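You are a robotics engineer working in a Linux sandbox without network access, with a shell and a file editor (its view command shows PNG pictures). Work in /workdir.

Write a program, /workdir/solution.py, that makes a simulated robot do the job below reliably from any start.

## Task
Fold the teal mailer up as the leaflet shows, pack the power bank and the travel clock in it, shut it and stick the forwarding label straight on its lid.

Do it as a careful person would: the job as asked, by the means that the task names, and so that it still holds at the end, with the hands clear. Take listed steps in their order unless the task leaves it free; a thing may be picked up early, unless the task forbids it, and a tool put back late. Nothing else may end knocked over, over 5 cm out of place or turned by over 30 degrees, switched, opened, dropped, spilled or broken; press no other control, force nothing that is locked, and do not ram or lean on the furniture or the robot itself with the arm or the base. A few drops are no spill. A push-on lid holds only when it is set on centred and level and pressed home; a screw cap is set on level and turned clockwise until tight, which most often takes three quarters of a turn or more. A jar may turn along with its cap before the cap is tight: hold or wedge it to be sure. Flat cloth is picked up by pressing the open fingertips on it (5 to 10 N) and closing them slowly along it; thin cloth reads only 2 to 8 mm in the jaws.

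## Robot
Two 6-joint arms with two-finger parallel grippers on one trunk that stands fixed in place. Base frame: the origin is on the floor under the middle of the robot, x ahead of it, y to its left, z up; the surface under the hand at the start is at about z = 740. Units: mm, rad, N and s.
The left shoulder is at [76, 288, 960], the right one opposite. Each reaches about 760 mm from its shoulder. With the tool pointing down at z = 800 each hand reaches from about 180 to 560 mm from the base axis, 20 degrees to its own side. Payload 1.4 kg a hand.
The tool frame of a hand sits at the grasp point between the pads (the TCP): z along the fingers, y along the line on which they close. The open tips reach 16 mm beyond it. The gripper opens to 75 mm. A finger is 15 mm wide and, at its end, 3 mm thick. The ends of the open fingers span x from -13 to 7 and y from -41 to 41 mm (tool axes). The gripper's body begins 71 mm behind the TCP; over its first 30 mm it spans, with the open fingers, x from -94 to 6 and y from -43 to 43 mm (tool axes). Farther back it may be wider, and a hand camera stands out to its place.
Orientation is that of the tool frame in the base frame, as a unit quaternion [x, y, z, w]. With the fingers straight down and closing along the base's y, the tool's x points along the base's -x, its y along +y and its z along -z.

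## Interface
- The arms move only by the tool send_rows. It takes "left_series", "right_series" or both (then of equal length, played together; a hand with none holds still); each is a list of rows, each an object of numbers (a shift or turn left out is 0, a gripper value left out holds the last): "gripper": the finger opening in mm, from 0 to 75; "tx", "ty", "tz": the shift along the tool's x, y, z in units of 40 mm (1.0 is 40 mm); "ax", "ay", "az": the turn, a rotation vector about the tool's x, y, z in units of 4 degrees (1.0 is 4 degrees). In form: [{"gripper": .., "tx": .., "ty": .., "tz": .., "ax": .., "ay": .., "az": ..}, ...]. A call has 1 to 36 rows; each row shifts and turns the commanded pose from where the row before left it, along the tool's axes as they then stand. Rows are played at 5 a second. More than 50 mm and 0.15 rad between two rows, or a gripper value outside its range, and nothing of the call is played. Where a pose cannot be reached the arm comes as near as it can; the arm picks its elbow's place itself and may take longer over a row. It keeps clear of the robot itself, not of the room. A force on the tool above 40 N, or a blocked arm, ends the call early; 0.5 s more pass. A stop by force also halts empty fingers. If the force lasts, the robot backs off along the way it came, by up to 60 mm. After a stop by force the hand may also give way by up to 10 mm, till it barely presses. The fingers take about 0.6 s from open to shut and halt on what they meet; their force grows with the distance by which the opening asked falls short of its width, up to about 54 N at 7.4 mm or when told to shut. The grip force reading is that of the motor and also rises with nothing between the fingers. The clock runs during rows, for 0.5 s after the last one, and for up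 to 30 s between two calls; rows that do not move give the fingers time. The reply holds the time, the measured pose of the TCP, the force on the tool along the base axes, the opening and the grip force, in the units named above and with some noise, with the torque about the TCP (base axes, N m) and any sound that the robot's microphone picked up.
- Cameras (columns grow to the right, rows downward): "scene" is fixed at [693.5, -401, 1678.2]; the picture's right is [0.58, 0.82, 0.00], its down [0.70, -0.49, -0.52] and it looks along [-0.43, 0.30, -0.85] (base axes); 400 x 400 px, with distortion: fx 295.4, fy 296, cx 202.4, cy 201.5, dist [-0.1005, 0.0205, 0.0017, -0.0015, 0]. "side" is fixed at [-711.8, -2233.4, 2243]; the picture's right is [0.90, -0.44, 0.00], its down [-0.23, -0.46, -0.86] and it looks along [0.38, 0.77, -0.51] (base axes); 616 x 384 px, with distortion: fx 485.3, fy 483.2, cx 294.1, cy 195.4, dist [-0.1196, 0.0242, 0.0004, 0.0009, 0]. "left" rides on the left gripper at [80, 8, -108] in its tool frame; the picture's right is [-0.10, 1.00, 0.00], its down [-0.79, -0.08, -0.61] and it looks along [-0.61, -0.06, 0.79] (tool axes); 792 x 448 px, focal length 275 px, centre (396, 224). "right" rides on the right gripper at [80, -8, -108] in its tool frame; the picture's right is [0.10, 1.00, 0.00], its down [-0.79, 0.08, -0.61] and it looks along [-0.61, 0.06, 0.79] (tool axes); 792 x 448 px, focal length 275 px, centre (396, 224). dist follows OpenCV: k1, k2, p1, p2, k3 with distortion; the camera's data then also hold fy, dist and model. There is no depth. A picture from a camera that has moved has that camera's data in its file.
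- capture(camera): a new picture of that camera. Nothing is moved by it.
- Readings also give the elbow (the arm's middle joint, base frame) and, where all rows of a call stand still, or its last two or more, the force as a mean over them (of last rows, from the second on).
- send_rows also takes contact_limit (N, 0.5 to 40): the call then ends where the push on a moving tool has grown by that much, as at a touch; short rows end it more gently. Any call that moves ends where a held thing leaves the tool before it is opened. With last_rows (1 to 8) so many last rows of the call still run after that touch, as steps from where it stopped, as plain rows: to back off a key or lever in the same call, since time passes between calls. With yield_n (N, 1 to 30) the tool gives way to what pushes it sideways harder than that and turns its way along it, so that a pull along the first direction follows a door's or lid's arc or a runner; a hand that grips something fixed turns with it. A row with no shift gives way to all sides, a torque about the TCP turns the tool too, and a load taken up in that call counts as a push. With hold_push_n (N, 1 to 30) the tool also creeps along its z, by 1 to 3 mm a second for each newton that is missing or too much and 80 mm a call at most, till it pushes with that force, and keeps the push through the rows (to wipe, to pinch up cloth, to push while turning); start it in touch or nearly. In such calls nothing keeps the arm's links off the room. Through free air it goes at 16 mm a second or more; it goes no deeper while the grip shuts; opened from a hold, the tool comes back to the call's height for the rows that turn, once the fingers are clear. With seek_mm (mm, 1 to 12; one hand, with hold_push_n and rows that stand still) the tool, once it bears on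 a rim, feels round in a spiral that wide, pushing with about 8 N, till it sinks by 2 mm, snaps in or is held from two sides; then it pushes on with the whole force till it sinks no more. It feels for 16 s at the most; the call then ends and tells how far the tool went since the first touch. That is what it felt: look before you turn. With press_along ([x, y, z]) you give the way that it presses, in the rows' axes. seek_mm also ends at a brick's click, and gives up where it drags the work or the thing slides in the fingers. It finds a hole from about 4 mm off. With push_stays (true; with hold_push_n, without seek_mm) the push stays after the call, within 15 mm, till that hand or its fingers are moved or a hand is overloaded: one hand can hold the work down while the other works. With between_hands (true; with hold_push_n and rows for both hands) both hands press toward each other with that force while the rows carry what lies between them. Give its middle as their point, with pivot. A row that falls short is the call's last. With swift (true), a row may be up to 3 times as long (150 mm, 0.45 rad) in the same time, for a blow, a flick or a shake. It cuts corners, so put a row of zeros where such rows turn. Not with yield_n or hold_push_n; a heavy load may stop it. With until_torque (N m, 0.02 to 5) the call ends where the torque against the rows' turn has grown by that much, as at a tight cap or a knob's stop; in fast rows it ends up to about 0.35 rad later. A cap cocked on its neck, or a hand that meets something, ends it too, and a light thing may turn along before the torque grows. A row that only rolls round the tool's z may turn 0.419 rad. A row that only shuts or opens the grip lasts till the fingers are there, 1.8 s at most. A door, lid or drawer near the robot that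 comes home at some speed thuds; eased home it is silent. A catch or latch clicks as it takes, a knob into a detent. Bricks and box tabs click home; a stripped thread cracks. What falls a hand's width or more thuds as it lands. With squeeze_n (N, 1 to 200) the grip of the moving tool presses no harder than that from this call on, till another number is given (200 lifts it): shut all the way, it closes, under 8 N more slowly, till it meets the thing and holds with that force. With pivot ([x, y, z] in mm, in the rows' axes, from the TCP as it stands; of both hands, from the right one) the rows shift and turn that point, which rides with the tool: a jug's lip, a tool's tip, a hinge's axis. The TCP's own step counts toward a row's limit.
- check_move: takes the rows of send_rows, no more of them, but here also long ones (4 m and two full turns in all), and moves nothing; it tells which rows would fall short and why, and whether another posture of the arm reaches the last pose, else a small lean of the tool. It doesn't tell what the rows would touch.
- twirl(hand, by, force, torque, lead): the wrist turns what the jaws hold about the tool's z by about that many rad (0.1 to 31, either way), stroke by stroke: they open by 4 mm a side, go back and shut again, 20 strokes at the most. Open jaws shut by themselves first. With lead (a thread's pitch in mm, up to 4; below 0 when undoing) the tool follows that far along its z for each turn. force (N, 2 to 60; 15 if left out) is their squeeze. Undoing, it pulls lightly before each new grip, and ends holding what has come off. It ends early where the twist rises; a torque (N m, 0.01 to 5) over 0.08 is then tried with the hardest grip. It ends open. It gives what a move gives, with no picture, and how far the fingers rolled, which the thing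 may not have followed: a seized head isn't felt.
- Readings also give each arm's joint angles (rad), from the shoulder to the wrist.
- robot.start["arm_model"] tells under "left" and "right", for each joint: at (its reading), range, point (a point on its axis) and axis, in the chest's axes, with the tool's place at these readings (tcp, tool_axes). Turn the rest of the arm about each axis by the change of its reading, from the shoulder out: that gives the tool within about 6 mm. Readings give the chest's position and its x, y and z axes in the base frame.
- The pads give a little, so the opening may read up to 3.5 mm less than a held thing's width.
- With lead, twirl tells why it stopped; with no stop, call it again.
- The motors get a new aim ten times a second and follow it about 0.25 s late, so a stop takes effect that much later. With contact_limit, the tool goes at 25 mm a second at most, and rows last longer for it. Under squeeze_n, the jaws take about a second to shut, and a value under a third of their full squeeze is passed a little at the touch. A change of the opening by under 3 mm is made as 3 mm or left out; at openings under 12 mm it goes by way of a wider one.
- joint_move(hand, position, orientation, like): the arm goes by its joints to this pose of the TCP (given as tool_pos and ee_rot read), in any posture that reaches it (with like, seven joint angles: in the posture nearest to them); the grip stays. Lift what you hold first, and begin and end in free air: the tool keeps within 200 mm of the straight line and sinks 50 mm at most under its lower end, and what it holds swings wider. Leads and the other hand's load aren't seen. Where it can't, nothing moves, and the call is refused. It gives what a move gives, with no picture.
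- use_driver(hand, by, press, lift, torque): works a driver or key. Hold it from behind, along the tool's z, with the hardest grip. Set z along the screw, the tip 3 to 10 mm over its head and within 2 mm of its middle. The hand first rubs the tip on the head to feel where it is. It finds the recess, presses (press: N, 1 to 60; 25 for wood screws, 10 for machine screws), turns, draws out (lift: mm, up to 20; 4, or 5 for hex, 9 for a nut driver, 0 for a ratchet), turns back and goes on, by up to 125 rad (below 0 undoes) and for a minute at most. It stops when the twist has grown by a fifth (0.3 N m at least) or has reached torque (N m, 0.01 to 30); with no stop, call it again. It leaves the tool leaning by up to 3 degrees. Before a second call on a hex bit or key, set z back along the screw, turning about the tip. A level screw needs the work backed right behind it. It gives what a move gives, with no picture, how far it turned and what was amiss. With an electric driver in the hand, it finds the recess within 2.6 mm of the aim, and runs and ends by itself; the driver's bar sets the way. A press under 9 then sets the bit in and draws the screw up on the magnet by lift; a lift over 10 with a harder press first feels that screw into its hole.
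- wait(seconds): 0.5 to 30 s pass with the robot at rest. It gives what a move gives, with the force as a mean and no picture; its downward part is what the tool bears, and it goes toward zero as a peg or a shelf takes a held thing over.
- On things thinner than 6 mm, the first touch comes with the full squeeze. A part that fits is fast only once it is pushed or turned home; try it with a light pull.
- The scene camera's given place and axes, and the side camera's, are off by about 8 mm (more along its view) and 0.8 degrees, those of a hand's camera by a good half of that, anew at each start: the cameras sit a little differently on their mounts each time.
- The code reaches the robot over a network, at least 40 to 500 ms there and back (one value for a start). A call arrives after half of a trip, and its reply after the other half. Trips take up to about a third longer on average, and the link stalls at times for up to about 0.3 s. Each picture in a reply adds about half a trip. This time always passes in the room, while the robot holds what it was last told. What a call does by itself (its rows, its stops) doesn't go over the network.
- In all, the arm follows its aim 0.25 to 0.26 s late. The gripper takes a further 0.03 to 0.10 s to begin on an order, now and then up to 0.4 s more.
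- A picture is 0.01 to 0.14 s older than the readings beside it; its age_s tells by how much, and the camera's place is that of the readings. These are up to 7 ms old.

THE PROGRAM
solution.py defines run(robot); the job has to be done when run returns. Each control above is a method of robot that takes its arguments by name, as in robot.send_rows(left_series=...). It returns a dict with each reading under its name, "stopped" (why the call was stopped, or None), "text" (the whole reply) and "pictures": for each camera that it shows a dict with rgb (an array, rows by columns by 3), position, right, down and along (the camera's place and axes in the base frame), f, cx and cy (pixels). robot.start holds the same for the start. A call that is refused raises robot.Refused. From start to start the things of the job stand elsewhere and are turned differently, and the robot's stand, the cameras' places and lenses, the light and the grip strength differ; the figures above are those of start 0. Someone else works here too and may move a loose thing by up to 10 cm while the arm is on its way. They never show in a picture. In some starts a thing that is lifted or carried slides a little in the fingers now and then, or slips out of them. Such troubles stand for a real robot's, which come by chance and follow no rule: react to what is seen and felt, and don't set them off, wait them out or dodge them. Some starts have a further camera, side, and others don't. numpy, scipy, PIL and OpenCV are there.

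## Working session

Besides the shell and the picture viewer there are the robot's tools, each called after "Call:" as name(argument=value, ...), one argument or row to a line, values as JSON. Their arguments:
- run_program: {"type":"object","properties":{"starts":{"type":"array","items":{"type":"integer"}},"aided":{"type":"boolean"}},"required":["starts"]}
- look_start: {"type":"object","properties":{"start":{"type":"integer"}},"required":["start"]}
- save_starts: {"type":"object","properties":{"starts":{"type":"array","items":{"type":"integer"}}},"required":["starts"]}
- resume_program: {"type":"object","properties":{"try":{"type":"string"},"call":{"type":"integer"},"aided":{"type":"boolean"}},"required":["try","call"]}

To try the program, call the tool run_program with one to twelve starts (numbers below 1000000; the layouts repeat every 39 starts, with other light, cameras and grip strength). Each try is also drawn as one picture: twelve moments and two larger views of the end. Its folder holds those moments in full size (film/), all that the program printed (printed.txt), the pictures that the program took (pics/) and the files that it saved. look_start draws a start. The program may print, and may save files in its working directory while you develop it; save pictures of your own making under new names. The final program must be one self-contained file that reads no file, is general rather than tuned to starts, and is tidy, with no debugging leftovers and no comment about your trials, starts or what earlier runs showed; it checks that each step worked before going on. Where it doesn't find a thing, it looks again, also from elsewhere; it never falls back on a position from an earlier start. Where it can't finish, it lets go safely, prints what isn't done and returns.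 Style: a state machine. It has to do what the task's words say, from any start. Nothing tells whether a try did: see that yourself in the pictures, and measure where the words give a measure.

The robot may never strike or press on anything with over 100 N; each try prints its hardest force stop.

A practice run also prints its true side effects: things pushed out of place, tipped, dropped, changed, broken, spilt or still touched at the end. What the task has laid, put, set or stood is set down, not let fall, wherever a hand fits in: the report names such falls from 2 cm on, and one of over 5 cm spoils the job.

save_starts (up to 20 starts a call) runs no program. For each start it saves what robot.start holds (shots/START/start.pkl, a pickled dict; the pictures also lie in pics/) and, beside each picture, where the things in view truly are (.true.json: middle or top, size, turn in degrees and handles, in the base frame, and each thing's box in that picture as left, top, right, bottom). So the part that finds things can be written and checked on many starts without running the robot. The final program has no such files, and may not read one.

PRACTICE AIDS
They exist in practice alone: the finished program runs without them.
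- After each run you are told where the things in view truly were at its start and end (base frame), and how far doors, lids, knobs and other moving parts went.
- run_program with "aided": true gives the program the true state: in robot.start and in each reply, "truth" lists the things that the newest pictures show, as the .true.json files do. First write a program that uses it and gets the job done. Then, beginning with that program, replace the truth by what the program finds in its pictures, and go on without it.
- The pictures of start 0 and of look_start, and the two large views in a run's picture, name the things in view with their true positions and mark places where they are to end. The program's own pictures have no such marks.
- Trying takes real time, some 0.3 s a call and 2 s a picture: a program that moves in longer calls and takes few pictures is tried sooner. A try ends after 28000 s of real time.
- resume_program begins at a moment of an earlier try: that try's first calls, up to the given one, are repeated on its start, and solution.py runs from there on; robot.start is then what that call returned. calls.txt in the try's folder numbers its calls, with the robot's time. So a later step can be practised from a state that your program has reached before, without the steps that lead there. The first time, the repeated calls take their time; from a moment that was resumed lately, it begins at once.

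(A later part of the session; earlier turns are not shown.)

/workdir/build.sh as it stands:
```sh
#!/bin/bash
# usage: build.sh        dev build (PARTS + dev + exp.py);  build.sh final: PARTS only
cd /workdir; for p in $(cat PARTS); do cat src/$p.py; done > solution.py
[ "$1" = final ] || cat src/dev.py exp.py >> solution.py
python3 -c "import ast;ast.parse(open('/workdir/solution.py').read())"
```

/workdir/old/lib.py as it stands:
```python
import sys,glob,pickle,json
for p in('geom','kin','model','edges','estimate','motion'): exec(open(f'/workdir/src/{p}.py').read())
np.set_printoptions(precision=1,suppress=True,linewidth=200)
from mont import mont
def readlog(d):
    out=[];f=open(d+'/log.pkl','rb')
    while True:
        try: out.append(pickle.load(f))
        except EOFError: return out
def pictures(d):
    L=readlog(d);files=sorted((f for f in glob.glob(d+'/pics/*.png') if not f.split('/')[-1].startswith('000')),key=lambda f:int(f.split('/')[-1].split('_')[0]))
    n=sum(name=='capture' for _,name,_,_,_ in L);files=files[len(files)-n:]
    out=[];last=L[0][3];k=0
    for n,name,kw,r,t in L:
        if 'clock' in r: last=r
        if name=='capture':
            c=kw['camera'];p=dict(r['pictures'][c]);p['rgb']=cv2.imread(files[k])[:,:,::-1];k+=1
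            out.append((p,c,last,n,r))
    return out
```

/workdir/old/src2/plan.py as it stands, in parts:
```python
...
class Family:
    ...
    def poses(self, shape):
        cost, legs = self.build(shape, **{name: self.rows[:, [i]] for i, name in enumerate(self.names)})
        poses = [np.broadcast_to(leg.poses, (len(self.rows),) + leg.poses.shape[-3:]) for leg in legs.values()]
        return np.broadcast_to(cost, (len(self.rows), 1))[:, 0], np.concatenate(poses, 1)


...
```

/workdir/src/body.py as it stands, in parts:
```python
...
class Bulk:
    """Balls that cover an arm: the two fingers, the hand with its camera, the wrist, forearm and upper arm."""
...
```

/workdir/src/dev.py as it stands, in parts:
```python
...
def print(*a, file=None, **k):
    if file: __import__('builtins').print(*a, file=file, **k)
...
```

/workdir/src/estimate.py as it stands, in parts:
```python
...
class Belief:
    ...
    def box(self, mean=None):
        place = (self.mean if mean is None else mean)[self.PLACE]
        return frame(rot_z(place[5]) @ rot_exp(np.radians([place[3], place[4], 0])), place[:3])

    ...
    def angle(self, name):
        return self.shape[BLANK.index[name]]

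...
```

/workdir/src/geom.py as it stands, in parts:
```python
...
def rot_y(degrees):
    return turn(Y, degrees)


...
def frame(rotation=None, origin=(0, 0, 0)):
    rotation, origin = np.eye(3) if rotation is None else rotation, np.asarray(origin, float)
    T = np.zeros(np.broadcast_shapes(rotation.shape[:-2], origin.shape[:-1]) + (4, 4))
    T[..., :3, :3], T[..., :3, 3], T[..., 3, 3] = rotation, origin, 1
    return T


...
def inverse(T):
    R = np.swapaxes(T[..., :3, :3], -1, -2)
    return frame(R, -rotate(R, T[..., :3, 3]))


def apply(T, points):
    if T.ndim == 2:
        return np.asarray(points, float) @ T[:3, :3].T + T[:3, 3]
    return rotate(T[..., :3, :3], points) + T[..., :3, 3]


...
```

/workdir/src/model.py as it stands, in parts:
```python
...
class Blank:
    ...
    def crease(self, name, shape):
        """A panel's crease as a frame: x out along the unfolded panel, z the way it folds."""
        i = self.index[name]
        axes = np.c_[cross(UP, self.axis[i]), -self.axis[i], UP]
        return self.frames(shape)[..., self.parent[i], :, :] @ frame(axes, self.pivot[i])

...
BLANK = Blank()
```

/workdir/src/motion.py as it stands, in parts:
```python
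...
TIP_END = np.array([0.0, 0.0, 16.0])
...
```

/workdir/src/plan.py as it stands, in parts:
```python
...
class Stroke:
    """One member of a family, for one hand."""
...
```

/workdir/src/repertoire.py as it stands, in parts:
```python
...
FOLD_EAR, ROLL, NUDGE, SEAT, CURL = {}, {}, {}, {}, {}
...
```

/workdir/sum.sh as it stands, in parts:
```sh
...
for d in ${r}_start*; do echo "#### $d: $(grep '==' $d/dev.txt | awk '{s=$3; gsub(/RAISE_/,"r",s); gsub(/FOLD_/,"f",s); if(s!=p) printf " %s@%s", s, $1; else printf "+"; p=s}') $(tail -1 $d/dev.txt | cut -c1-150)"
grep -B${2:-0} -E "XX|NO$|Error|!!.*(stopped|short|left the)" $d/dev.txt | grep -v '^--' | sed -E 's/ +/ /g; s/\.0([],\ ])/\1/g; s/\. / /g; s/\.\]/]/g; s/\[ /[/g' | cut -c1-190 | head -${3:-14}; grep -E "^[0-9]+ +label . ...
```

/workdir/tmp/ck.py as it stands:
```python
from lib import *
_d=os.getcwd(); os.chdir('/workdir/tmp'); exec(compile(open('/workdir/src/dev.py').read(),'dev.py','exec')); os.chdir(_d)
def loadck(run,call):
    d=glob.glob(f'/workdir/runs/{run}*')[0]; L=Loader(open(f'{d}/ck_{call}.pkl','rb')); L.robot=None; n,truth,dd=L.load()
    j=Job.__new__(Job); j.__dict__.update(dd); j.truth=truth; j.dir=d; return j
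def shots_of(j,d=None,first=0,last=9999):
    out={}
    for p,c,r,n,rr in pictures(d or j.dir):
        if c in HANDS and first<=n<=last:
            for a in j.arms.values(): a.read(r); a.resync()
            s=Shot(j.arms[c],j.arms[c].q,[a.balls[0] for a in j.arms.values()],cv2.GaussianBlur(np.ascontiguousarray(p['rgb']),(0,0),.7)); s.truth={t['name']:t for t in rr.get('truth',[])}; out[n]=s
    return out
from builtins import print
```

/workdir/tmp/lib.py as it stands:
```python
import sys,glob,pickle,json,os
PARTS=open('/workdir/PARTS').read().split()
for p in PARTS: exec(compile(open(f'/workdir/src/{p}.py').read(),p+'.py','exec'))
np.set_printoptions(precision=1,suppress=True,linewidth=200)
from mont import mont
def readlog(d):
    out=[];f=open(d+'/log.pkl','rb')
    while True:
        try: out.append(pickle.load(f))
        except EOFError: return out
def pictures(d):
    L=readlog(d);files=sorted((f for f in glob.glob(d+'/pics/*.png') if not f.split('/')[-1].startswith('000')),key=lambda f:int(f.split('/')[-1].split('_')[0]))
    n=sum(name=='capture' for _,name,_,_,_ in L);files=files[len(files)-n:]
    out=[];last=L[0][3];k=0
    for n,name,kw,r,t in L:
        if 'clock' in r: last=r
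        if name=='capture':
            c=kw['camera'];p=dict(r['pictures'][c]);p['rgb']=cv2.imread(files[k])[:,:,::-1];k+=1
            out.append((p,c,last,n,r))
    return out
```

```bash
cd /workdir; cat > part.sh <<'E'
#!/bin/bash
# part.sh run start first last [width]
awk -v a=$3 -v b=$4 '{n=($1=="!!")?$2:$1} n>=a&&n<=b' /workdir/runs/$1*_start$2/dev.txt | sed -E 's/ +/ /g; s/\.0([],\ ])/\1/g; s/\. / /g; s/\.\]/]/g; s/\[ /[/g; s/ cpu.*//' | cut -c1-${5:-170}
E
chmod +x part.sh; ./part.sh 115 41 32 103; echo; ./part.sh 115 41 192 429 130 | grep -v "take\|carry"; ./part.sh 115 41 532 567
```

```text
32 look r 127 0.98 [461.7 64.8 241.4] d[-0 11 1]
32 thing power bank [543.1 -198.7] 6 [536, -214, 748] -172.0
32 thing travel clock [300.3 -215.6] 141 [294, -224, 749] 139.0
32 thing forwarding label [509.8 348 ] -145 [518, 338, 815] -56.0
32 ground [225.2 203.4] [-480 -480]
32 == RAISE_EAR
32 grasp r facing=1 lean=25 tilt=-5 skew=0 along=0 m=15
34 spot power bank [544.7 -198.2] 9 [536, -214, 748] -172.0
39 spot power bank [545.4 -198.6] 8 [536, -214, 748] -172.0
43 stroke r skew=0 facing=1 lean=25 tilt=-5 along=0 m=15
47 grasp r facing=1 lean=25 tilt=0 skew=0 along=0 m=16
49 spot travel clock [300.1 -217.5] 141 [294, -224, 749] 139.0
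52 spot travel clock [299.6 -216.8] 141 [294, -224, 749] 139.0
56 stroke r skew=0 facing=1 lean=25 tilt=0 along=0 m=14
60 drag [461.7 64.9 241.4] [400 -40 -119]
63 look l 281 0.94 [463.8 65.4 241.2] d[2 11 1]
67 look l 247 0.96 [427.1 2.1 241.5] d[4 10 1]
68 stroke l side=1 lean=10 along=78 m=12
70 look l 258 0.96 [424.2 1.5 241.6] d[1 9 2]
80 look l 243 0.98 [423.9 0.7 241.9] d[2 10 2] feL=9
80 == RAISE_EAR
80 stroke l side=1 lean=10 along=78 m=12
82 look l 262 0.98 [423.1 0.6 241.7] d[1 10 2] feL=8
91 look l 243 0.96 [424.2 -0.5 242.1] d[3 11 1] feL=18(14)
91 == RAISE_EAR
91 stroke l side=1 lean=10 along=78 m=12
93 look l 260 0.96 [422.8 -1.2 241.9] d[2 10 1] feL=17(14)
103 look l 247 0.98 [423.9 -2.8 242.5] d[3 10 1] feL=24(20)
103 == RAISE_EAR
103 == RAISE_FRONT
103 drag [423.9 -2.8 242.5] [370 -40 -119]

192 look r 385 0.94 [424.2 12.8 -118.9] d[3 6 1] f=90 b=89 feR=-28 feL=-27?
192 == FOLD_BACK
192 == FOLD_EARS
195 look l 199 0.81 [423.2 12.1 -118.4] d[2 5 2] f=90 b=88 feR=-26 feL=-26 beL=-1(-14)
205 stroke r up=-1 along=-90 lean=45 twist=150 first=-5 last=15 m=10
207 look r 261 0.87 [421 14.1 -118 ] d[-0 7 1] f=88 b=87 feR=-27 feL=-26 beL=-1(-14)
219 look r 294 0.89 [423.4 12.7 -118 ] d[1 5 1] f=88 b=88 feR=88?(92) feL=-26?
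219 == FOLD_EARS
221 look r 247 0.91 [423.2 13 -118 ] d[1 5 1] f=88 b=88 feR=93 feL=-26? beL=-3(-13)
222 stroke r up=1 along=82 lean=35 twist=150 first=-20 last=30 m=4
224 look r 371 0.86 [424.8 12.5 -118.2] d[3 5 1] f=91 b=89 feR=94 feL=-26?
237 look r 278 0.88 [424.5 12.9 -118.1] d[2 5 1] f=90 b=89 feR=97(92) beR=88?(10) feL=-26?
237 == FOLD_EARS
239 look r 185 0.75 [422.9 14 -118.4] d[1 6 1] f=90 b=88 feR=95(92) beR=88?(10) feL=-26?
242 look r 244 0.77 [423.5 14.3 -117.9] d[2 7 1] f=88 b=89 feR=94 beR=88?(10) feL=-26?
247 look r 365 0.83 [424 13.9 -118.1] d[2 6 1] f=88 b=88 feR=95(92) beR=88? feL=-28 beL=-5(-13)
249 look r 264 0.90 [424.3 14.3 -118 ] d[2 6 1] f=88 b=89 feR=94 beR=10 feL=-28
253 look l 178 0.76 [423.5 12 -117.9] d[1 4 1] f=88 b=87 feR=94 beR=10 feL=-27 beL=-5(-13)
263 stroke r up=1 along=82 lean=35 twist=150 first=-20 last=30 m=6
265 look r 376 0.90 [423.2 13.9 -118.1] d[2 6 1] f=91 b=89 feR=94 beR=11 feL=-27 beL=-8
278 look r 286 0.87 [423.2 13.8 -118.1] d[2 6 1] f=90 b=89 feR=97(92) beR=88?(22) feL=-27? beL=-9?
278 == FOLD_EARS
281 look r 131 0.73 [423 14.9 -118.3] d[2 7 1] f=90 b=88 feR=94 beR=88?(22) feL=-27? beL=-9?
283 look r 344 0.81 [422.9 14.9 -118.2] d[2 7 1] f=88 b=88 feR=95 beR=88? feL=-28 beL=-13
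288 look r 265 0.75 [421.7 16.3 -118 ] d[2 8 1] f=91 b=87 feR=97(92) beR=88?(22) feL=-28 beL=-14
290 look r 300 0.88 [422.5 14.5 -117.9] d[2 7 1] f=89 b=89 feR=95 beR=11?(22) feL=-27 beL=-12
292 look r 448 0.90 [421.9 14.7 -117.7] d[2 7 1] f=89 b=88 feR=95(92) beR=24 feL=-27 beL=-14
296 look l 155 0.81 [421.4 13.2 -117.6] d[1 5 1] f=88 b=87 feR=96(92) beR=23 feL=-27 beL=-15
306 stroke r up=1 along=82 lean=35 twist=150 first=-5 last=30 m=10
308 look r 340 0.92 [420.5 15.2 -117 ] d[1 6 1] f=92(89) b=87 feR=96(92) beR=24 feL=-27 beL=-13
322 look r 307 0.86 [422.7 15.5 -117 ] d[3 7 1] f=89 b=79 feR=98(92) beR=88?(24) feL=-27? beL=-13?
322 == FOLD_EARS
324 look r 246 0.84 [422.2 16.4 -116.8] d[2 7 1] f=88 b=78 feR=96(92) beR=88?(23) feL=-29 beL=-13
326 look r 345 0.85 [421 16.6 -117.2] d[1 8 1] f=90 b=78 feR=95(92) beR=88?(23) feL=-29 beL=-12
331 look r 237 0.80 [420 18.2 -116.9] d[0 9 1] f=91 b=77 feR=98(92) beR=88?(23) feL=-29 beL=-13
334 look r 243 0.96 [421.4 16 -116.8] d[1 7 1] f=88 b=78 feR=97 beR=24 feL=-29? beL=-14
337 look l 187 0.86 [421.4 14.6 -116.8] d[1 6 1] f=88 b=76 feR=97(92) beR=23 feL=-27 beL=-14
346 stroke r up=1 along=76 lean=35 twist=120 first=-5 last=30 m=14
348 look r 418 0.87 [421.3 16.9 -116.5] d[2 7 1] f=90 b=77 feR=97(92) beR=25 feL=-28 beL=-15
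359 look r 289 0.89 [423.1 15.7 -116.9] d[4 6 1] f=90 b=78 feR=97?(92) beR=88? feL=-28? beL=-15?
359 == FOLD_EARS
361 look r 303 0.83 [423 15.8 -117 ] d[4 6 1] f=88 b=77 feR=94 beR=89 feL=-28? beL=-12
369 look r 299 0.91 [421.5 -19 -74 ] d[3 8 1] f=87 b=76 feR=95 beR=90 feL=-26 beL=-14
376 stroke l up=1 along=90 lean=45 twist=210 first=-5 last=30 m=15
378 look l 197 0.95 [419.3 -19.4 -73.6] d[-1 8 1] f=89 b=76 feR=94 beR=88 feL=-26 beL=-13
390 look l 274 0.81 [423.4 -19.3 -73.7] d[3 8 1] f=89 b=76 feR=94 beR=90? feL=87 beL=-12
390 == FOLD_EARS
391 stroke l up=-1 along=-82 lean=35 twist=240 first=10 last=30 m=15
393 look l 374 0.76 [421.3 -20.7 -74.1] d[1 6 1] f=96(88) b=76 feR=95 beR=89? feL=88 beL=-13
404 look l 302 0.85 [423.3 -24.7 -75.5] d[2 8 2] f=93(89) b=72 feR=97(92) beR=86? feL=88? beL=88?(76)
404 == FOLD_EARS
406 look l 289 0.79 [423.9 -25.8 -75.7] d[3 7 1] f=90 b=73 feR=96(92) beR=86? feL=87 beL=77
407 stroke l up=-1 along=-76 lean=35 twist=210 first=-20 last=30 m=14
409 look l 273 0.82 [423.1 -25.2 -75.5] d[2 7 1] f=92 b=74 feR=96(92) beR=86? feL=87 beL=77
422 look l 271 0.81 [424.6 -24.6 -75.2] d[4 7 2] f=92 b=73 feR=96?(92) beR=86? feL=88? beL=88?(92)
422 == FOLD_EARS
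427 look r 186 0.90 [423.3 -21.4 -74.1] d[3 6 1] f=87 b=74 feR=96(92) beR=89 feL=88? beL=88?(92)
429 look l 301 0.90 [422.7 -21.8 -73.9] d[3 5 1] f=89 b=73 feR=97(92) beR=89 feL=86 beL=92
429 == ROLL_SIDES
532 look r 223 0.87 [418.8 22.7 -89.5] d[3 9 2] f=90 b=89
532 == ROLL_SIDES
532 == PACK
536 stroke r facing=-1 lean=35 tilt=10 skew=0 along=0 m=10
536 grasp r facing=1 tilt=0 skew=0 along=0 lean=35 m=13
538 spot power bank [526.7 -404.1] 64 [515, -415, 748] -117.0
543 spot power bank [524.1 -404.1] 64 [515, -415, 748] -117.0
549 look r 239 0.90 [417.6 23.1 -90.1] d[3 9 1] f=90 b=89
557 inside power bank 179 [-23.5 13 17 ]
557 == PACK
557 stroke r facing=-1 lean=35 tilt=-10 skew=0 along=0 m=10
557 grasp r facing=1 tilt=0 skew=-10 along=0 lean=35 m=15
559 spot travel clock [327.2 -402.1] 64 [319, -409, 749] 64.0
564 spot travel clock [327 -402.1] 64 [319, -409, 749] 64.0
 !! 566 stopped in row 6 (right hand): the force on the tool passed its limit at 40 N (the readings are from after the stop); the commanded pose is now the me
566 XX a move ended early: stopped in row 6 (right hand): the force on the tool passed its limit at 40 N (the readings are from after the stop); the commanded pose is now
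567 spy at trouble [416, 14, 741] -91 0 
567 == RECOVER
```

```bash
cd /workdir; ./part.sh 115 44 185 196; echo; ./part.sh 115 44 262 309; echo; ./part.sh 115 46 34 331 140 | grep -v "take\|grasp\|spot\|thing"; cat src/body.py
```

```text
189 look r 336 0.93 [413.4 -22.6 246.6] d[7 -3 -0] f=89 b=87 feR=93 feL=-23? beL=-13?
189 == FOLD_EARS
194 carry [413.4 -22.6 246.6] [420 -15 -122] [418.2 -15.6 -122.1]
195 XX the right hand has no room for its stroke fold_ears:2456 stage:2309 choose:2882 choose:2092
196 spy at trouble [411, -13, 741] -122 0 b=84 beL=-13 f=88 feL=-23 feR=90 
196 == RECOVER

270 look r 290 0.51 NO
270 look r 315 0.86 [421.8 -18.6 -122.1] d[9 -5 -1] f=89 b=74 feR=97(90) beR=88?(80) feL=-22? beL=-13?
270 == FOLD_EARS
272 look r 232 0.86 [421 -17.2 -122 ] d[8 -3 -1] f=89 b=73 feR=92 beR=81 feL=-22? beL=-13
277 look l 231 0.68 [420.1 -20.3 -120.7] d[7 -6 0] f=87 b=73 feR=92 beR=82 feL=-23 beL=-13
277 take r side=1 lean=30 along=40 m=35
280 look r 292 0.88 [419.2 -16.1 -121.7] d[6 -2 -1] f=88 b=73 feR=92 beR=82 feL=-22 beL=-13
291 carry [420.1 -20.3 -120.7] [420 -20 -74] [421.3 -21 -74 ]
292 stroke l up=1 along=90 lean=45 twist=210 first=-5 last=30 m=15
294 look l 191 0.95 [419.3 -20.4 -73.8] d[4 -2 -1] f=89 b=74 feR=92 beR=81 feL=-22 beL=-12
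304 look l 265 0.82 [423.2 -20.1 -73.8] d[8 -2 -1] f=90 b=75 feR=90 beR=83 feL=88 beL=-12
304 == FOLD_EARS
305 stroke l up=-1 along=-82 lean=35 twist=240 first=10 last=30 m=10
307 look l 379 0.72 [421.2 -21.1 -74.1] d[6 -3 -1] f=95(89) b=74 feR=90 beR=82? feL=89 beL=-13
308 XX something is in the way of the left hand fold_ears:2457 approach:2104 arrive:2067 settle:1151
309 spy at trouble [415, -19, 742] -74 0 b=69 beL=-18 beR=80 f=90 feR=90 
309 == RECOVER

34 look r 137 0.98 [423.8 0.4 -67.8] d[7 -8 -1]
34 ground [162 178] [-552 -552]
34 == RAISE_EAR
44 stroke r skew=0 facing=1 lean=25 tilt=-5 along=-15 m=16
48 drag [424.1 0.4 -67.8] [340 -40 -119]
51 look l 222 0.94 [423.9 3.1 -67.7] d[7 -5 -1]
55 look l 211 0.94 [379.7 49.2 -78.3] d[8 -5 -1]
55 drag [379.7 49.2 -78.3] [340 -40 -119]
58 look l 256 0.96 [379.8 50.2 -78.2] d[8 -4 -1]
62 look l 242 0.95 [354.4 -2.1 -100.8] d[7 -4 -2]
63 stroke l side=1 lean=0 along=78 m=9
65 look l 233 0.92 [353.5 -3 -100.4] d[7 -5 -1]
75 look l 222 0.96 [352.4 -2.6 -100.7] d[4 -6 -1] feL=7(3)
75 == RAISE_EAR
75 drag [352.4 -2.6 -100.7] [340 -40 -119]
78 look l 254 0.96 [354.1 -1.6 -101.2] d[6 -5 -1]
82 look l 274 0.95 [345.4 -36.2 -117.2] d[7 -5 -1]
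83 stroke l side=1 lean=0 along=78 m=12
85 look l 231 0.93 [344 -36.6 -116.9] d[6 -6 -1]
95 look l 221 0.95 [342.7 -39.5 -116.4] d[5 -5 -1] feL=14(10)
95 == RAISE_EAR
95 stroke l side=1 lean=0 along=78 m=12
97 look l 231 0.94 [343.8 -39 -116.4] d[6 -5 -1] feL=13(10)
107 look l 218 0.93 [342.3 -44.7 -115.9] d[4 -6 -1] feL=18(14)
107 == RAISE_EAR
107 stroke l side=1 lean=0 along=78 m=12
109 look l 227 0.93 [342.9 -45.5 -115.9] d[5 -6 -1] feL=17(14)
119 look l 218 0.91 [342.2 -50.8 -115 ] d[4 -5 -1] feL=23(19)
119 == RAISE_EAR
119 == RAISE_FRONT
131 stroke r skew=0 facing=1 lean=25 tilt=0 along=0 m=15
135 drag [342.2 -50.8 -115 ] [310 -75 -131]
138 look l 290 0.97 [345 -49.7 -115.1] d[7 -4 -1] feL=20
 !! 140 right hand out of reach, approached as far as the arm can: row 7 (row 7: the arm would meet the robot's body; short by 3 mm and 0.01
140 XX a move ended early: it fell short raise_front:2419 stage:2299 drag:2891 drag:2202 play:1113
141 spy at trouble [321, -57, 741] -121 0 feL=19 
141 == RECOVER
157 look l 305 0.94 [311.5 -66.8 -123.5] d[3 -4 -1] feL=20
157 look r 297 0.98 [311 -66.4 -123.2] d[3 -3 -1] feL=19
157 look l 284 0.97 [312.8 -63.9 -123.2] d[5 -1 -1] feL=21
157 look r 324 0.98 [312.8 -67.7 -123.3] d[5 -5 -1] feL=21
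157 == RAISE_FRONT
157 drag [312.8 -67.7 -123.3] [340 -40 -119]
160 look l 304 0.95 [311.9 -69.5 -124.1] d[4 -7 -2] feL=20
164 look l 324 0.94 [325.5 -58.2 -123.9] d[7 -4 -2] feL=20
167 look r 164 0.96 [324.8 -57.7 -123.7] d[6 -4 -2] feL=20
169 spy at trouble [319, -54, 741] -122 0 feL=19 
169 == RECOVER
 !! 173 right hand out of reach, approached as far as the arm can: row 2 (row 2: the arm would meet the robot's body; short by 16 mm and 0.0
173 XX a move ended early: it fell short recover:2773 let_go:2765 move:1130 play:1113
174 spy at trouble [320, -53, 741] -122 0 feL=19 
174 == RECOVER
186 look l 298 0.99 [322.5 -56.3 -123.6] d[3 -3 -1] feL=20
186 look r 281 0.98 [322.8 -56.4 -123.8] d[4 -3 -1] feL=19
186 look l 261 0.98 [322.6 -54.9 -123.8] d[4 -2 -1] feL=21
186 look r 328 0.98 [323.7 -57 -123.7] d[5 -4 -1] feL=20
186 == RAISE_FRONT
189 look r 189 0.97 [323.4 -55.2 -123.7] d[4 -2 -1] feL=20
193 stroke l side=1 lean=40 along=98 slope=45 middle=0 last=0 m=6
195 look l 234 0.88 [322 -53.5 -123.5] d[3 -0 -1] feL=19
210 look l 231 0.91 [345.8 -89.6 -125.1] d[6 -4 -1] f=45?(6) feL=25?(10)
210 == RAISE_FRONT
212 look l 198 0.96 [344 -91.2 -125 ] d[4 -5 -1] f=45?(6) feL=25?(10)
214 look l 196 0.93 [343 -91.4 -125 ] d[3 -5 -1] f=45?(6) feL=25?(10)
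216 look l 246 0.93 [343.2 -90.8 -125 ] d[3 -5 -1] f=45?(6) feL=25?(10)
218 look r 153 0.91 [343.1 -90.1 -125.1] d[3 -4 -1] f=45?(6) feL=25?(10)
220 look l 295 0.96 [343 -89.8 -125.2] d[3 -4 -1] f=6 feL=10
220 == RAISE_EAR
220 drag [343 -89.8 -125.2] [340 -40 -119]
223 look l 282 0.96 [345.5 -89.9 -125.3] d[6 -4 -1] f=6 feL=10
227 look l 256 0.97 [344.3 -37.3 -120.9] d[6 -4 -1] f=6 feL=10
228 stroke l side=1 lean=10 along=78 m=14
230 look l 257 0.97 [343.4 -37.5 -120.6] d[5 -5 -1] f=5 feL=11
240 look l 224 0.97 [336 -42.8 -122.7] d[5 -4 -1] feL=20
240 == RAISE_EAR
240 == RAISE_FRONT
243 look r 192 0.96 [336.6 -41.8 -122.9] d[6 -3 -1] feL=20
247 stroke l side=1 lean=40 along=98 slope=45 middle=0 last=0 m=11
249 look l 235 0.93 [335.8 -41.1 -122.7] d[5 -2 -1] feL=18
261 XX a move ended early: it fell short raise_front:2423 swing:2410 grip:1135 play:1113
262 spy at trouble [335, -40, 742] -121 0 f=42 feL=18 
262 == RECOVER
274 look l 293 0.97 [337.7 -43.5 -122.1] d[3 -4 -1] f=43 feL=20
274 look r 303 0.99 [338.5 -44.5 -122.4] d[3 -5 -1] f=41 feL=21
274 look l 213 0.97 [338.6 -43 -122.4] d[4 -3 -1] f=42 feL=21
274 look r 326 0.98 [340.1 -45.3 -122.3] d[5 -5 -1] f=40 feL=21
274 == RAISE_FRONT
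274 == FOLD_FRONT
274 drag [340.1 -45.3 -122.3] [370 -40 -143]
277 look l 248 0.96 [341.3 -45 -122.2] d[6 -5 -1] f=42 feL=19
281 look l 235 0.97 [369.9 -48.5 -138 ] d[8 -6 -1] f=41 feL=19
281 drag [369.9 -48.5 -138 ] [370 -40 -143]
284 look l 267 0.94 [369.7 -47.4 -137.7] d[8 -4 -1] f=41 feL=19
288 look l 269 0.94 [376.8 -48.9 -140.8] d[7 -5 -1] f=41 feL=19
288 drag [376.8 -48.9 -140.8] [370 -40 -143]
291 look l 273 0.95 [377.2 -48.6 -140.6] d[7 -5 -1] f=41 feL=19
295 look l 265 0.95 [375 -46.2 -141.5] d[7 -5 -1] f=41 feL=19
296 stroke r side=1 lean=30 along=-50 m=9
298 look r 106 0.97 [374.3 -44 -141.5] d[6 -3 -1] f=40 feL=19
313 look r 166 0.91 [374.3 -39.8 -140.3] d[4 -4 -1] f=90 feR=-20? feL=-19
313 == FOLD_FRONT
313 == FOLD_BACK
316 look l 205 0.91 [375.2 -45.4 -140.2] d[5 -9 -1] f=89 feR=-24 feL=-20
329 carry [374.3 -39.8 -140.3] [340 80 -99] [344.2 76.8 -99.2]
330 XX the right hand has no room for its stroke fold_back:2438 stage:2309 choose:2882 choose:2092
331 spy at trouble [337, 86, 742] -98 0 f=89 feL=-19 feR=-22 
331 == RECOVER
331 end


# ---------------------------------------------------------------- the arms' bulk, as balls

class Bulk:
    """Balls that cover an arm: the two fingers, the hand with its camera, the wrist, forearm and upper arm."""
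    FINGER = np.array([(-2, 1.5, 13, 3), (3, 1.5, 13, 3), (-8, 3, 4, 4.5), (2, 3, 4, 4.5), (-17, 4, -7, 6), (-7, 4, -7, 6),
                       (3, 4, -7, 6), (-28, 6, -21, 8), (-13, 6, -21, 8), (3, 6, -21, 8), (-42, 8, -37, 10),
                       (-20, 8, -37, 10), (3, 9, -37, 11), (-80, 10, -55, 12), (-58, 10, -52, 13), (-36, 10, -54, 13),
                       (-15, 10, -54, 13), (4, 10, -54, 13)])
    PALM = np.array([(x, y, -77, 17) for x in (-82, -55, -30, -6) for y in (-30, 0, 30)]
                    + [(-44, 0, z, 31) for z in (-105, -130, -155, -180)] + [(-83, 0, -98, 16)]
                    + [(x, 0, -123, 6) for x in (-5, 8, 21, 34, 47, 60)] + [(83, 0, -120, 21)])
    HAND = np.r_[FINGER, FINGER * (1, -1, 1, 1), PALM]
    FINGERS = 2 * len(FINGER)
    SPREAD = np.r_[np.repeat([0.5, -0.5], len(FINGER)), np.zeros(len(PALM))][:, None] * Y
    RADII = np.r_[HAND[:, 3], 36, 38, 32, 38, 38, np.full(7, 36), np.full(5, 48)]
    LOWER = len(RADII) - 12
    AT_WORK = np.r_[np.maximum(0, 16 + 0.17 * (HAND[:, 2] - 16)), np.zeros(len(RADII) - len(HAND))]
    CARE = 1 + AT_WORK / 9
    LARGE = np.flatnonzero(RADII >= 6)

    @classmethod
    def centres(cls, links, opening):
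        T, points, axes = links
        local = cls.HAND[:, :3] + np.asarray(opening, float)[..., None, None] * cls.SPREAD
        shoulder, elbow, knuckle, motor = (points[..., [i], :] for i in (1, 2, 3, 4))
        wrist, hinge = apply(T, WRIST)[..., None, :], axes[..., [3], :]
        crook = elbow + 60 * unit(cross(hinge, elbow - knuckle) + 0.245 * (knuckle - elbow))
        return np.concatenate([
            local @ np.swapaxes(T[..., :3, :3], -1, -2) + T[..., None, :3, 3],
            wrist + np.c_[[45, 72]] * unit(motor - wrist), (knuckle + motor) / 2, knuckle + np.c_[[15, -15]] * hinge,
            crook + np.c_[np.linspace(0, 0.86, 7)] * (knuckle - crook),
            shoulder + np.c_[np.linspace(0.2, 1, 5)] * (elbow - shoulder)], -2)

    @classmethod
    def between(cls, a, b):
        """The gap from each ball of an arm (.., ball, 3) to another arm in any of its poses."""
        b = b[..., cls.LARGE, :].reshape(-1, 3)
        squared = (a ** 2).sum(-1)[..., None] + (b ** 2).sum(-1) - 2 * a @ b.T
        radii = np.resize(cls.RADII[cls.LARGE], len(b))
        return (np.sqrt(np.maximum(squared, 0)) - radii).min(-1) - cls.RADII


class Block:
    """A thing in the way, as a box with a frame and half sizes."""

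    def __init__(self, pose, half):
        self.pose, self.half = pose, np.array(half, float)

    def gaps(self, points):
        return np.linalg.norm(np.maximum(np.abs(apply(inverse(self.pose), points)) - self.half, 0), axis=-1)


STAND = Block(frame(None, (0, 0, 805)), (156, 417, 45))
```

```bash
cd /workdir; ls runs/115_start44/pics | grep png | tr '\n' ' ' | tail -c 700; cat tmp/ov.py; cat tmp/rd.py; sed -n 1,150p src/model.py
```

```text
ht.png 234_scene.png 239_left.png 240_right.png 242_left.png 243_right.png 245_left.png 246_right.png 250_left.png 261_right.png 276_right.png 278_right.png 281_right.png 286_right.png 288_right.png 291_left.png 301_right.png 313_right.png 315_right.png 320_left.png 323_right.png 338_left.png 349_left.png 352_left.png 354_scene.png 362_left.png 363_right.png 365_left.png 366_right.png 368_left.png 369_right.png 373_right.png 381_left.png 383_scene.png 391_left.png 392_right.png 394_left.png 395_right.png 397_left.png 398_right.png 402_right.png 410_left.png 412_scene.png 420_left.png 421_right.png 423_left.png 424_right.png 426_left.png 427_right.png 431_right.png 441_left.png 443_scene.png from ck import *
# ov.py run ck call [name=angle ...]: overlay of the fit for the picture at that call
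run,ck,call=sys.argv[1],sys.argv[2],int(sys.argv[3])
j=loadck(run,ck); S=shots_of(j,first=call,last=call); s=S[call]
for a in sys.argv[4:]:
    k,v=a.split('='); j.belief.expect(k,float(v),12)
b=j.belief; b.loosen(2,.6,2)
print({k:(round(b.angle(k)),round(b.doubt(k),1)) for k in BLANK.names})
def draw(mean,found=None):
    im=np.clip(255*(s.image/255.)**.6,0,255).astype(np.uint8).copy(); im=cv2.resize(im,None,fx=1.6,fy=1.6)
    if found is None: b.aim(s,mean); E=b.edges(s,mean); ag=np.zeros(len(E.points))+.5; px=E.found
    else: E=found; ag=E.agreement(); px=E.found-E.miss[:,None]*E.normal
    for p,a,se in zip(px,ag,E.seen): cv2.circle(im,tuple(int(v) for v in p*1.6),2,(255,255,0) if found is None else (0,255,0) if a>.5 else (255,0,0) if not se else (255,0,255),-1)
    return im
mean,cov,found=b.interpret([s]); E=found[0]
print('agree',E.agreement().mean(),len(E.points),{BLANK.names[o]:(int((E.owner==o).sum()),round(float(E.agreement()[E.owner==o].mean()),2),round(float(E.seen[E.owner==o].mean()),2)) for o in set(E.owner)})
print(mean[b.PLACE],{k:round(mean[b.SHAPE][i]) for i,k in enumerate(BLANK.names)})
cv2.imwrite('/workdir/tmp/a.png',draw(mean,E)[...,::-1])
from lib import *
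d=glob.glob(f'/workdir/runs/{sys.argv[1]}*')[0]; a,b=map(int,sys.argv[2:4])
for n,name,kw,r,t in readlog(d):
    if a<=n<=b and name=='send_rows':
        for h in HANDS:
            if h+'_series' in kw:
                rows=kw[h+'_series']; sh=40*np.array([[x['tx'],x['ty'],x['tz']] for x in rows])
                print(n,h[0],len(rows),'sum',sh.sum(0),'pos',np.array(r[h+'_tool_pos']),'F',np.array(r[h+'_contact_force']),'w',r[h+'_grip_width'],{k:v for k,v in kw.items() if 'series' not in k})


# ---------------------------------------------------------------- the mailer's shape
#
# Box frame: origin in the middle of the floor panel, in the card's middle plane; x along the long side
# (+x is the side named R), +y toward the lid, z up. Outlines are given as they lie in the flat blank.

FLOOR_X, FLOOR_Y = 88.2, 56.5
WALL = 63.0
EAR_X, WING_X = 85.0, 77.0
SIGN = {'R': 1, 'L': -1}
TOP_X, INNER_X, INNER_END = 151.2, 158.2, 217.0
LID_Y, TUCK_Y, TUCK_END, FRONT_END = 119.5, 229.0, 286.0, 117.3


def box_at(places):
    """The box frame for places (x, y, yaw) on the table."""
    x, y, yaw = np.moveaxis(np.asarray(places, float), -1, 0)
    return frame(rot_z(yaw), vectors(x, y, TABLE_Z + CARD / 2))


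def arc(x, y, radius, start, end, count):
    return [(x + radius * np.cos(a), y + radius * np.sin(a)) for a in np.radians(np.linspace(start, end, count))]


def mirrored(half):
    return half + [(-x, y) for x, y in half[::-1]]


def blank_panels():
    """name: (parent, point on the crease, crease axis, outline)."""
    panels = {
        'floor': (None, (0, 0), (1, 0), mirrored([(FLOOR_X, -FLOOR_Y), (FLOOR_X, FLOOR_Y)])),
        'front': ('floor', (0, -FLOOR_Y), (-1, 0),
                  mirrored(arc(0, -FRONT_END, 10.5, 67, 0, 3) + [(EAR_X, -FRONT_END), (EAR_X, -FLOOR_Y)])),
        'back': ('floor', (0, FLOOR_Y), (1, 0), mirrored([(EAR_X, FLOOR_Y), (EAR_X, LID_Y)])),
        'lid': ('back', (0, LID_Y), (1, 0), mirrored([(WING_X, LID_Y), (WING_X, TUCK_Y)])),
        'tuck': ('lid', (0, TUCK_Y), (1, 0), mirrored([(72, TUCK_Y)] + arc(50, TUCK_END - 22, 22, 0, 90, 5))),
    }
    ear = [(EAR_X, 59.5), (133, 59.5), (135.6, 62), (135.6, 100.3), (112, 113.9), (EAR_X, 116)]
    wing = [(WING_X, 122.5), (88, 124), (102, 132), (118.5, 149.5), (130, 168), (130, 203), (WING_X, 222)]
    for side, s in (('R', 1), ('L', -1)):
        def sided(points):
            return [(s * x, y) for x, y in points]
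        for name, parent, crease, outline in (
                ('front_ear', 'front', EAR_X, [(x, -y) for x, y in ear]),
                ('back_ear', 'back', EAR_X, ear),
                ('wing', 'lid', WING_X, wing),
                ('outer', 'floor', FLOOR_X, [(FLOOR_X, -57), (TOP_X, -57), (TOP_X, 57), (FLOOR_X, 57)]),
                ('top', 'outer' + side, TOP_X, [(TOP_X, -53.2), (INNER_X, -53.2), (INNER_X, 53.2), (TOP_X, 53.2)]),
                ('inner', 'top' + side, INNER_X, [(INNER_X, -53.2), (INNER_END, -50), (INNER_END, 50), (INNER_X, 53.2)])):
            panels[name + side] = (parent, (s * crease, 0), (0, -s), sided(outline))
    return panels


class Blank:
    """Panels and creases of the mailer. A shape is an array of crease angles in degrees, one a panel."""

    def __init__(self):
        panels = blank_panels()
        self.names = list(panels)
        self.index = {name: i for i, name in enumerate(self.names)}
        self.parent = [self.index.get(p[0], -1) for p in panels.values()]
        self.pivot = np.array([(*p[1], 0) for p in panels.values()], float)
        self.axis = np.array([(*p[2], 0) for p in panels.values()], float)
        self.outlines = [self.anticlockwise(np.array(p[3], float)) for p in panels.values()]
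        self.count = len(self.names)
        self.carries = np.eye(self.count, dtype=bool)
        for i in range(1, self.count):
            self.carries[:, i] |= self.carries[:, self.parent[i]]
        self.chart = np.full((960, 960), -1, np.int8)
        for i, outline in enumerate(self.outlines):
            cv2.fillPoly(self.chart, [np.round(self.to_chart(outline) * 16).astype(np.int32)], i, shift=4)
        self.distances = np.array([self.distance_map(outline) for outline in self.outlines])
        self.sample_edges()

    @staticmethod
    def anticlockwise(outline):
        following = np.roll(outline, -1, 0)
        area = (outline[:, 0] * following[:, 1] - outline[:, 1] * following[:, 0]).sum()
        return outline if area > 0 else outline[::-1]

    @staticmethod
    def distance_map(outline):
        image = np.ones((700, 700), np.uint8)
        cv2.fillPoly(image, [np.round((outline + (350, 280)) * 16).astype(np.int32)], 0, shift=4)
        return np.minimum(cv2.distanceTransform(image, cv2.DIST_L2, 5) + 0.5, 255).astype(np.uint8)

    @staticmethod
    def to_chart(points):
        return (points + (240, 160)) * 2

    def panel_at(self, points):
        """The panel that holds each point of the flat blank, or -1."""
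        cell = np.clip(np.round(self.to_chart(points)), 0, 959).astype(int)
        return self.chart[cell[..., 1], cell[..., 0]]

    def sample_edges(self, spacing=4.0):
        points, along, owner = [], [], []
        for i, outline in enumerate(self.outlines):
            for a, b in zip(outline, np.roll(outline, -1, 0)):
                length = np.linalg.norm(b - a)
                count = int(round(length / spacing)) if length > 7.5 else 0
                for t in (np.arange(count) + 0.5) / max(count, 1):
                    points.append((*(a + (b - a) * t), 0))
                    along.append((*(b - a) / length, 0))
                    owner.append(i)
        self.edge, self.along, self.owner = np.array(points), np.array(along), np.array(owner)
        self.outward = np.c_[self.along[:, 1], -self.along[:, 0], self.along[:, 2]]
        self.neighbour = self.panel_at((self.edge + 0.9 * self.outward)[:, :2])

    def frames(self, shape):
        """For each panel, the transform from flat-blank coordinates to the box frame."""
        out = placed(turn(self.axis, shape), self.pivot, self.pivot)
        out[..., 0, :, :] = np.eye(4)
        for i in range(1, self.count):
            out[..., i, :, :] = out[..., self.parent[i], :, :] @ out[..., i, :, :]
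        return out

    def changed(self, shape, **angles):
        """A shape, or a series of them, with some creases at other angles."""
        out = np.tile(shape, np.broadcast_shapes(*map(np.shape, angles.values())) + (1,))
        for name, angle in angles.items():
            out[..., self.index[name]] = angle
        return out

    def crease(self, name, shape):
        """A panel's crease as a frame: x out along the unfolded panel, z the way it folds."""
        i = self.index[name]
        axes = np.c_[cross(UP, self.axis[i]), -self.axis[i], UP]
        return self.frames(shape)[..., self.parent[i], :, :] @ frame(axes, self.pivot[i])

    def gaps(self, frames, points):
        """Distance from points (.., n, 3) to each panel (.., panel, n)."""
        local = (points[..., None, :, :] - frames[..., None, :3, 3]) @ frames[..., :3, :3]
        cell = np.clip(np.round(local[..., :2] + (350, 280)), 0, 699).astype(int)
        beside = self.distances[np.arange(self.count)[:, None], cell[..., 1], cell[..., 0]]
        return np.hypot(beside, local[..., 2]) - CARD / 2

    def cast(self, frames, eye, targets):
        """Per panel, the fraction of the way from the eye to each target at which it is hit (inf: missed)."""
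        R, t = frames[:, :3, :3], frames[:, :3, 3]
        origin = np.einsum('kji,kj->ki', R, eye - t)
        rays = (targets - eye) @ R
        depth = -origin[:, 2:] / np.where(np.abs(rays[..., 2]) < 1e-6, 1e-6, rays[..., 2])
        hit = self.panel_at(origin[:, None, :2] + depth[..., None] * rays[..., :2])
        return np.where((hit == np.arange(self.count)[:, None]) & (depth > 0), depth, np.inf)


BLANK = Blank()
```

```bash
cd /workdir; ./build.sh final; cd tmp; sed -i 's/j=loadck(run,ck); S=shots_of(j,first=call,last=call)/j=loadck(run,ck); S=shots_of(j,first=call,last=call)/' ov.py; python3 ov.py 115_start44 304 307; python3 rd.py 115_start44 304 309; python3 - <<'E'
from lib import *
for n,name,kw,r,t in readlog('/workdir/runs/115_start44'):
    if n in (306,307,308): print(n,name,r.get('text','')[:0],[(t['name'][12:],t.get('now')) for t in r.get('truth',[]) if 'back' in t['name']], [(t['centre'],t['yaw']) for t in r.get('truth',[]) if t['name']=='teal mailer'])
E
```

```text
{'floor': (0, np.float64(0.0)), 'front': (90, np.float64(2.1)), 'back': (75, np.float64(2.0)), 'lid': (0, np.float64(0.4)), 'tuck': (0, np.float64(0.5)), 'front_earR': (90, np.float64(3.0)), 'back_earR': (83, np.float64(3.1)), 'wingR': (0, np.float64(0.4)), 'outerR': (0, np.float64(0.6)), 'topR': (2, np.float64(1.3)), 'innerR': (0, np.float64(1.3)), 'front_earL': (88, np.float64(2.2)), 'back_earL': (-12, np.float64(2.0)), 'wingL': (2, np.float64(0.4)), 'outerL': (0, np.float64(0.5)), 'topL': (0, np.float64(1.4)), 'innerL': (0, np.float64(1.5))}
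agree 0.7241647765313686 380 {'floor': (44, 0.21, 0.45), 'front': (10, 0.76, 1.0), 'back': (56, 0.4, 0.62), 'lid': (17, 0.65, 1.0), 'tuck': (60, 0.93, 0.97), 'back_earR': (9, 0.87, 1.0), 'wingR': (41, 0.99, 1.0), 'outerR': (3, 0.77, 1.0), 'innerR': (4, 0.75, 1.0), 'front_earL': (15, 0.57, 0.8), 'back_earL': (18, 0.58, 0.67), 'wingL': (17, 0.99, 1.0), 'outerL': (28, 0.97, 1.0), 'topL': (2, 0.5, 1.0), 'innerL': (56, 0.91, 0.98)}
[421.4 -20.8 741.7  -0.2   0.1 -74.1] {'floor': 0, 'front': 95, 'back': 75, 'lid': 0, 'tuck': 1, 'front_earR': 90, 'back_earR': 82, 'wingR': 1, 'outerR': 0, 'topR': 2, 'innerR': 0, 'front_earL': 89, 'back_earL': -13, 'wingL': 1, 'outerL': -1, 'topL': 2, 'innerL': -1}
305 r 5 sum [-4.7  0.7 -7.2] pos [372.5 -80.5 792.9] F [3.9 0.4 7.8] w 2.5 {}
306 l 9 sum [99.8 51.3  5.1] pos [458.  171.  786.9] F [-3.2 -1.3  2.4] w 0.0 {}
308 l 6 sum [-3.9 -5.2 47.9] pos [468.7 145.4 764.3] F [-3.9  5.7  5.7] w 0.0 {}
306 send_rows  [('left back ear', -13.0), ('right back ear', 80.3), ('back wall', 74.2)] [([415.0, -18.0, 741.0], -73.0)]
307 capture  [('left back ear', -13.0), ('right back ear', 80.3), ('back wall', 74.2)] [([415.0, -18.0, 741.0], -73.0)]
308 send_rows  [('left back ear', -18.2), ('right back ear', 80.3), ('back wall', 69.4)] [([415.0, -19.0, 742.0], -74.0)]
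```

View /workdir/tmp/a.png

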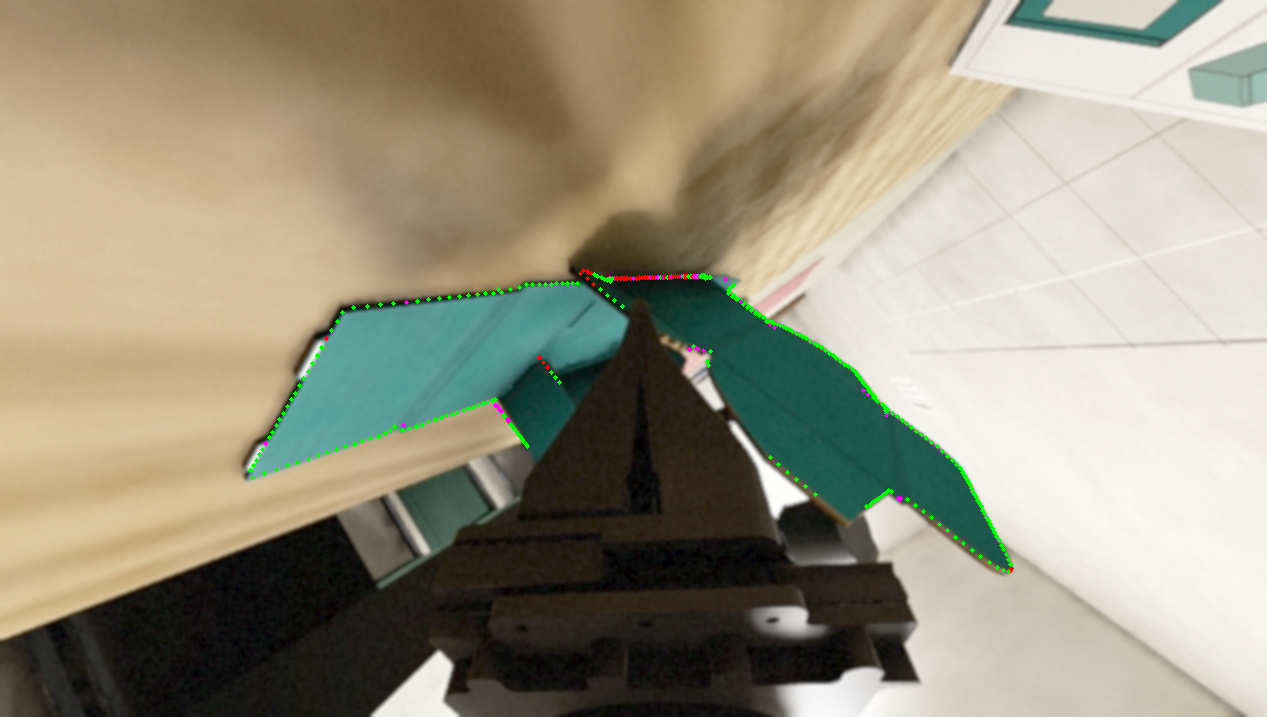

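```bash
cd /workdir/tmp; cat > e1.py <<'E'
from ck import *
j=loadck('115_start44',309); b=j.belief; arm=j.arms['left']; box=b.box()
fam=FOLD_EAR['back_earL'].works[0]; row=np.flatnonzero((fam.rows==(-1,-82,35,240,10,30)).all(1))[0]
st=Stroke(fam,row,'left',b.shape); C=box@BLANK.crease('back_earL',b.shape); E=C@frame(rot_y(-b.angle('back_earL')))
print(b.angle('back'),b.angle('back_earL'))
for T in list(box@st.legs['near'].poses)+[arm.tool]:
    P=apply(inverse(E)@T,Bulk.HAND[[0,1,2,4,7,10,13],:3]); print('tip',apply(inverse(E)@T,TIP_END),'z',(inverse(E)@T)[:3,2].round(2).tolist(),'x',(inverse(E)@T)[:3,0].round(2).tolist()); print(P.round().tolist())
print(apply(arm.tool,TIP_END),apply(box@st.legs['near'].poses[1],TIP_END))
E
python3 e1.py
```

```text
74.47941489667461 -12.877189451095994
tip [  70.9 -105.5   -6.9] z [-0.75, 0.57, -0.32] x [0.6, 0.41, -0.69]
[[72.0, -109.0, -6.0], [75.0, -107.0, -9.0], [74.0, -118.0, 0.0], [77.0, -129.0, 9.0], [80.0, -142.0, 20.0], [84.0, -159.0, 34.0], [74.0, -186.0, 64.0]]
tip [ 37.  -79.7 -15.3] z [-0.75, 0.57, -0.32] x [0.6, 0.41, -0.69]
[[38.0, -83.0, -14.0], [41.0, -81.0, -17.0], [40.0, -92.0, -8.0], [43.0, -103.0, 1.0], [47.0, -117.0, 12.0], [50.0, -133.0, 25.0], [40.0, -160.0, 56.0]]
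tip [ 50.6 -86.2 -22.2] z [-0.74, 0.57, -0.36] x [0.63, 0.4, -0.67]
[[51.0, -90.0, -21.0], [54.0, -88.0, -24.0], [54.0, -98.0, -14.0], [56.0, -109.0, -5.0], [59.0, -123.0, 6.0], [62.0, -139.0, 20.0], [51.0, -165.0, 51.0]]
[478.3 129.6 761.6] [470.8 115.3 757.9]
```

```bash
cd /workdir/runs; grep -h -A4 "stroke . up=.* along=-\?\(76\|82\)" */dev.txt | grep -E "stroke|be[LR]=88|XX" | sed -E 's/^[0-9]+ +//; s/look.* b=/b=/; s/fe[LR]=[^ ]* ?//g' | cut -c1-110 | paste -sd' ' | sed 's/stroke/\n/g' | cut -c1-150 | sort | uniq | head -40
```

```text
 l up=-1 along=-76 lean=35 twist=210 first=-20 last=30 m=14 b=73 beR=86? beL=88?(92) b=74 beR=89 beL=88?(92) 
 l up=-1 along=-76 lean=45 twist=240 first=-5 last=30 m=2 b=75 beR=86? beL=88?(82) b=75 beR=85 beL=88?(82)
 l up=-1 along=-82 lean=35 twist=240 first=-5 last=15 m=5 
 l up=-1 along=-82 lean=35 twist=240 first=-5 last=15 m=7 XX something is in the way of the left hand fold_ears:2457 approach:2104 arrive:2067 settle:
 l up=-1 along=-82 lean=35 twist=240 first=10 last=30 m=10 XX something is in the way of the left hand fold_ears:2457 approach:2104 arrive:2067 settle
 l up=-1 along=-82 lean=35 twist=240 first=10 last=30 m=12 XX something is in the way of the left hand fold_ears:2457 approach:2104 arrive:2067 settle
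 l up=-1 along=-82 lean=35 twist=240 first=10 last=30 m=13 XX something is in the way of the left hand fold_ears:2457 approach:2104 arrive:2067 settle
 l up=-1 along=-82 lean=35 twist=240 first=10 last=30 m=15 b=72 beR=86? beL=88?(76) 
 l up=-1 along=-82 lean=45 twist=240 first=-5 last=30 m=4 
 r up=1 along=76 lean=35 twist=120 first=-5 last=30 m=14 b=78 beR=88? beL=-15? 
 r up=1 along=76 lean=45 twist=120 first=-5 last=30 m=12 b=78 beR=88? beL=-15? 
 r up=1 along=82 lean=35 twist=120 first=-5 last=30 m=17 
 r up=1 along=82 lean=35 twist=150 first=-20 last=30 m=4 
 r up=1 along=82 lean=35 twist=150 first=-20 last=30 m=4 b=89 beR=88?(10)  b=88 beR=88?(10)  
 r up=1 along=82 lean=35 twist=150 first=-20 last=30 m=6 b=87 beR=88?(18) beL=-13? b=87 beR=88?(18) beL=-13? 
 r up=1 along=82 lean=35 twist=150 first=-20 last=30 m=6 b=89 beR=88?(22) beL=-9? b=88 beR=88?(22) beL=-9? 
 r up=1 along=82 lean=35 twist=150 first=-20 last=30 m=7 b=74 beR=88?(80) beL=-13? 
 r up=1 along=82 lean=35 twist=150 first=-5 last=30 m=10 b=79 beR=88?(24) beL=-13? b=78 beR=88?(23) beL=-13 
 r up=1 along=82 lean=45 twist=120 first=-5 last=30 m=9 b=82 beR=88?(22) beL=-15? b=82 beR=88?(22) beL=-13 
```

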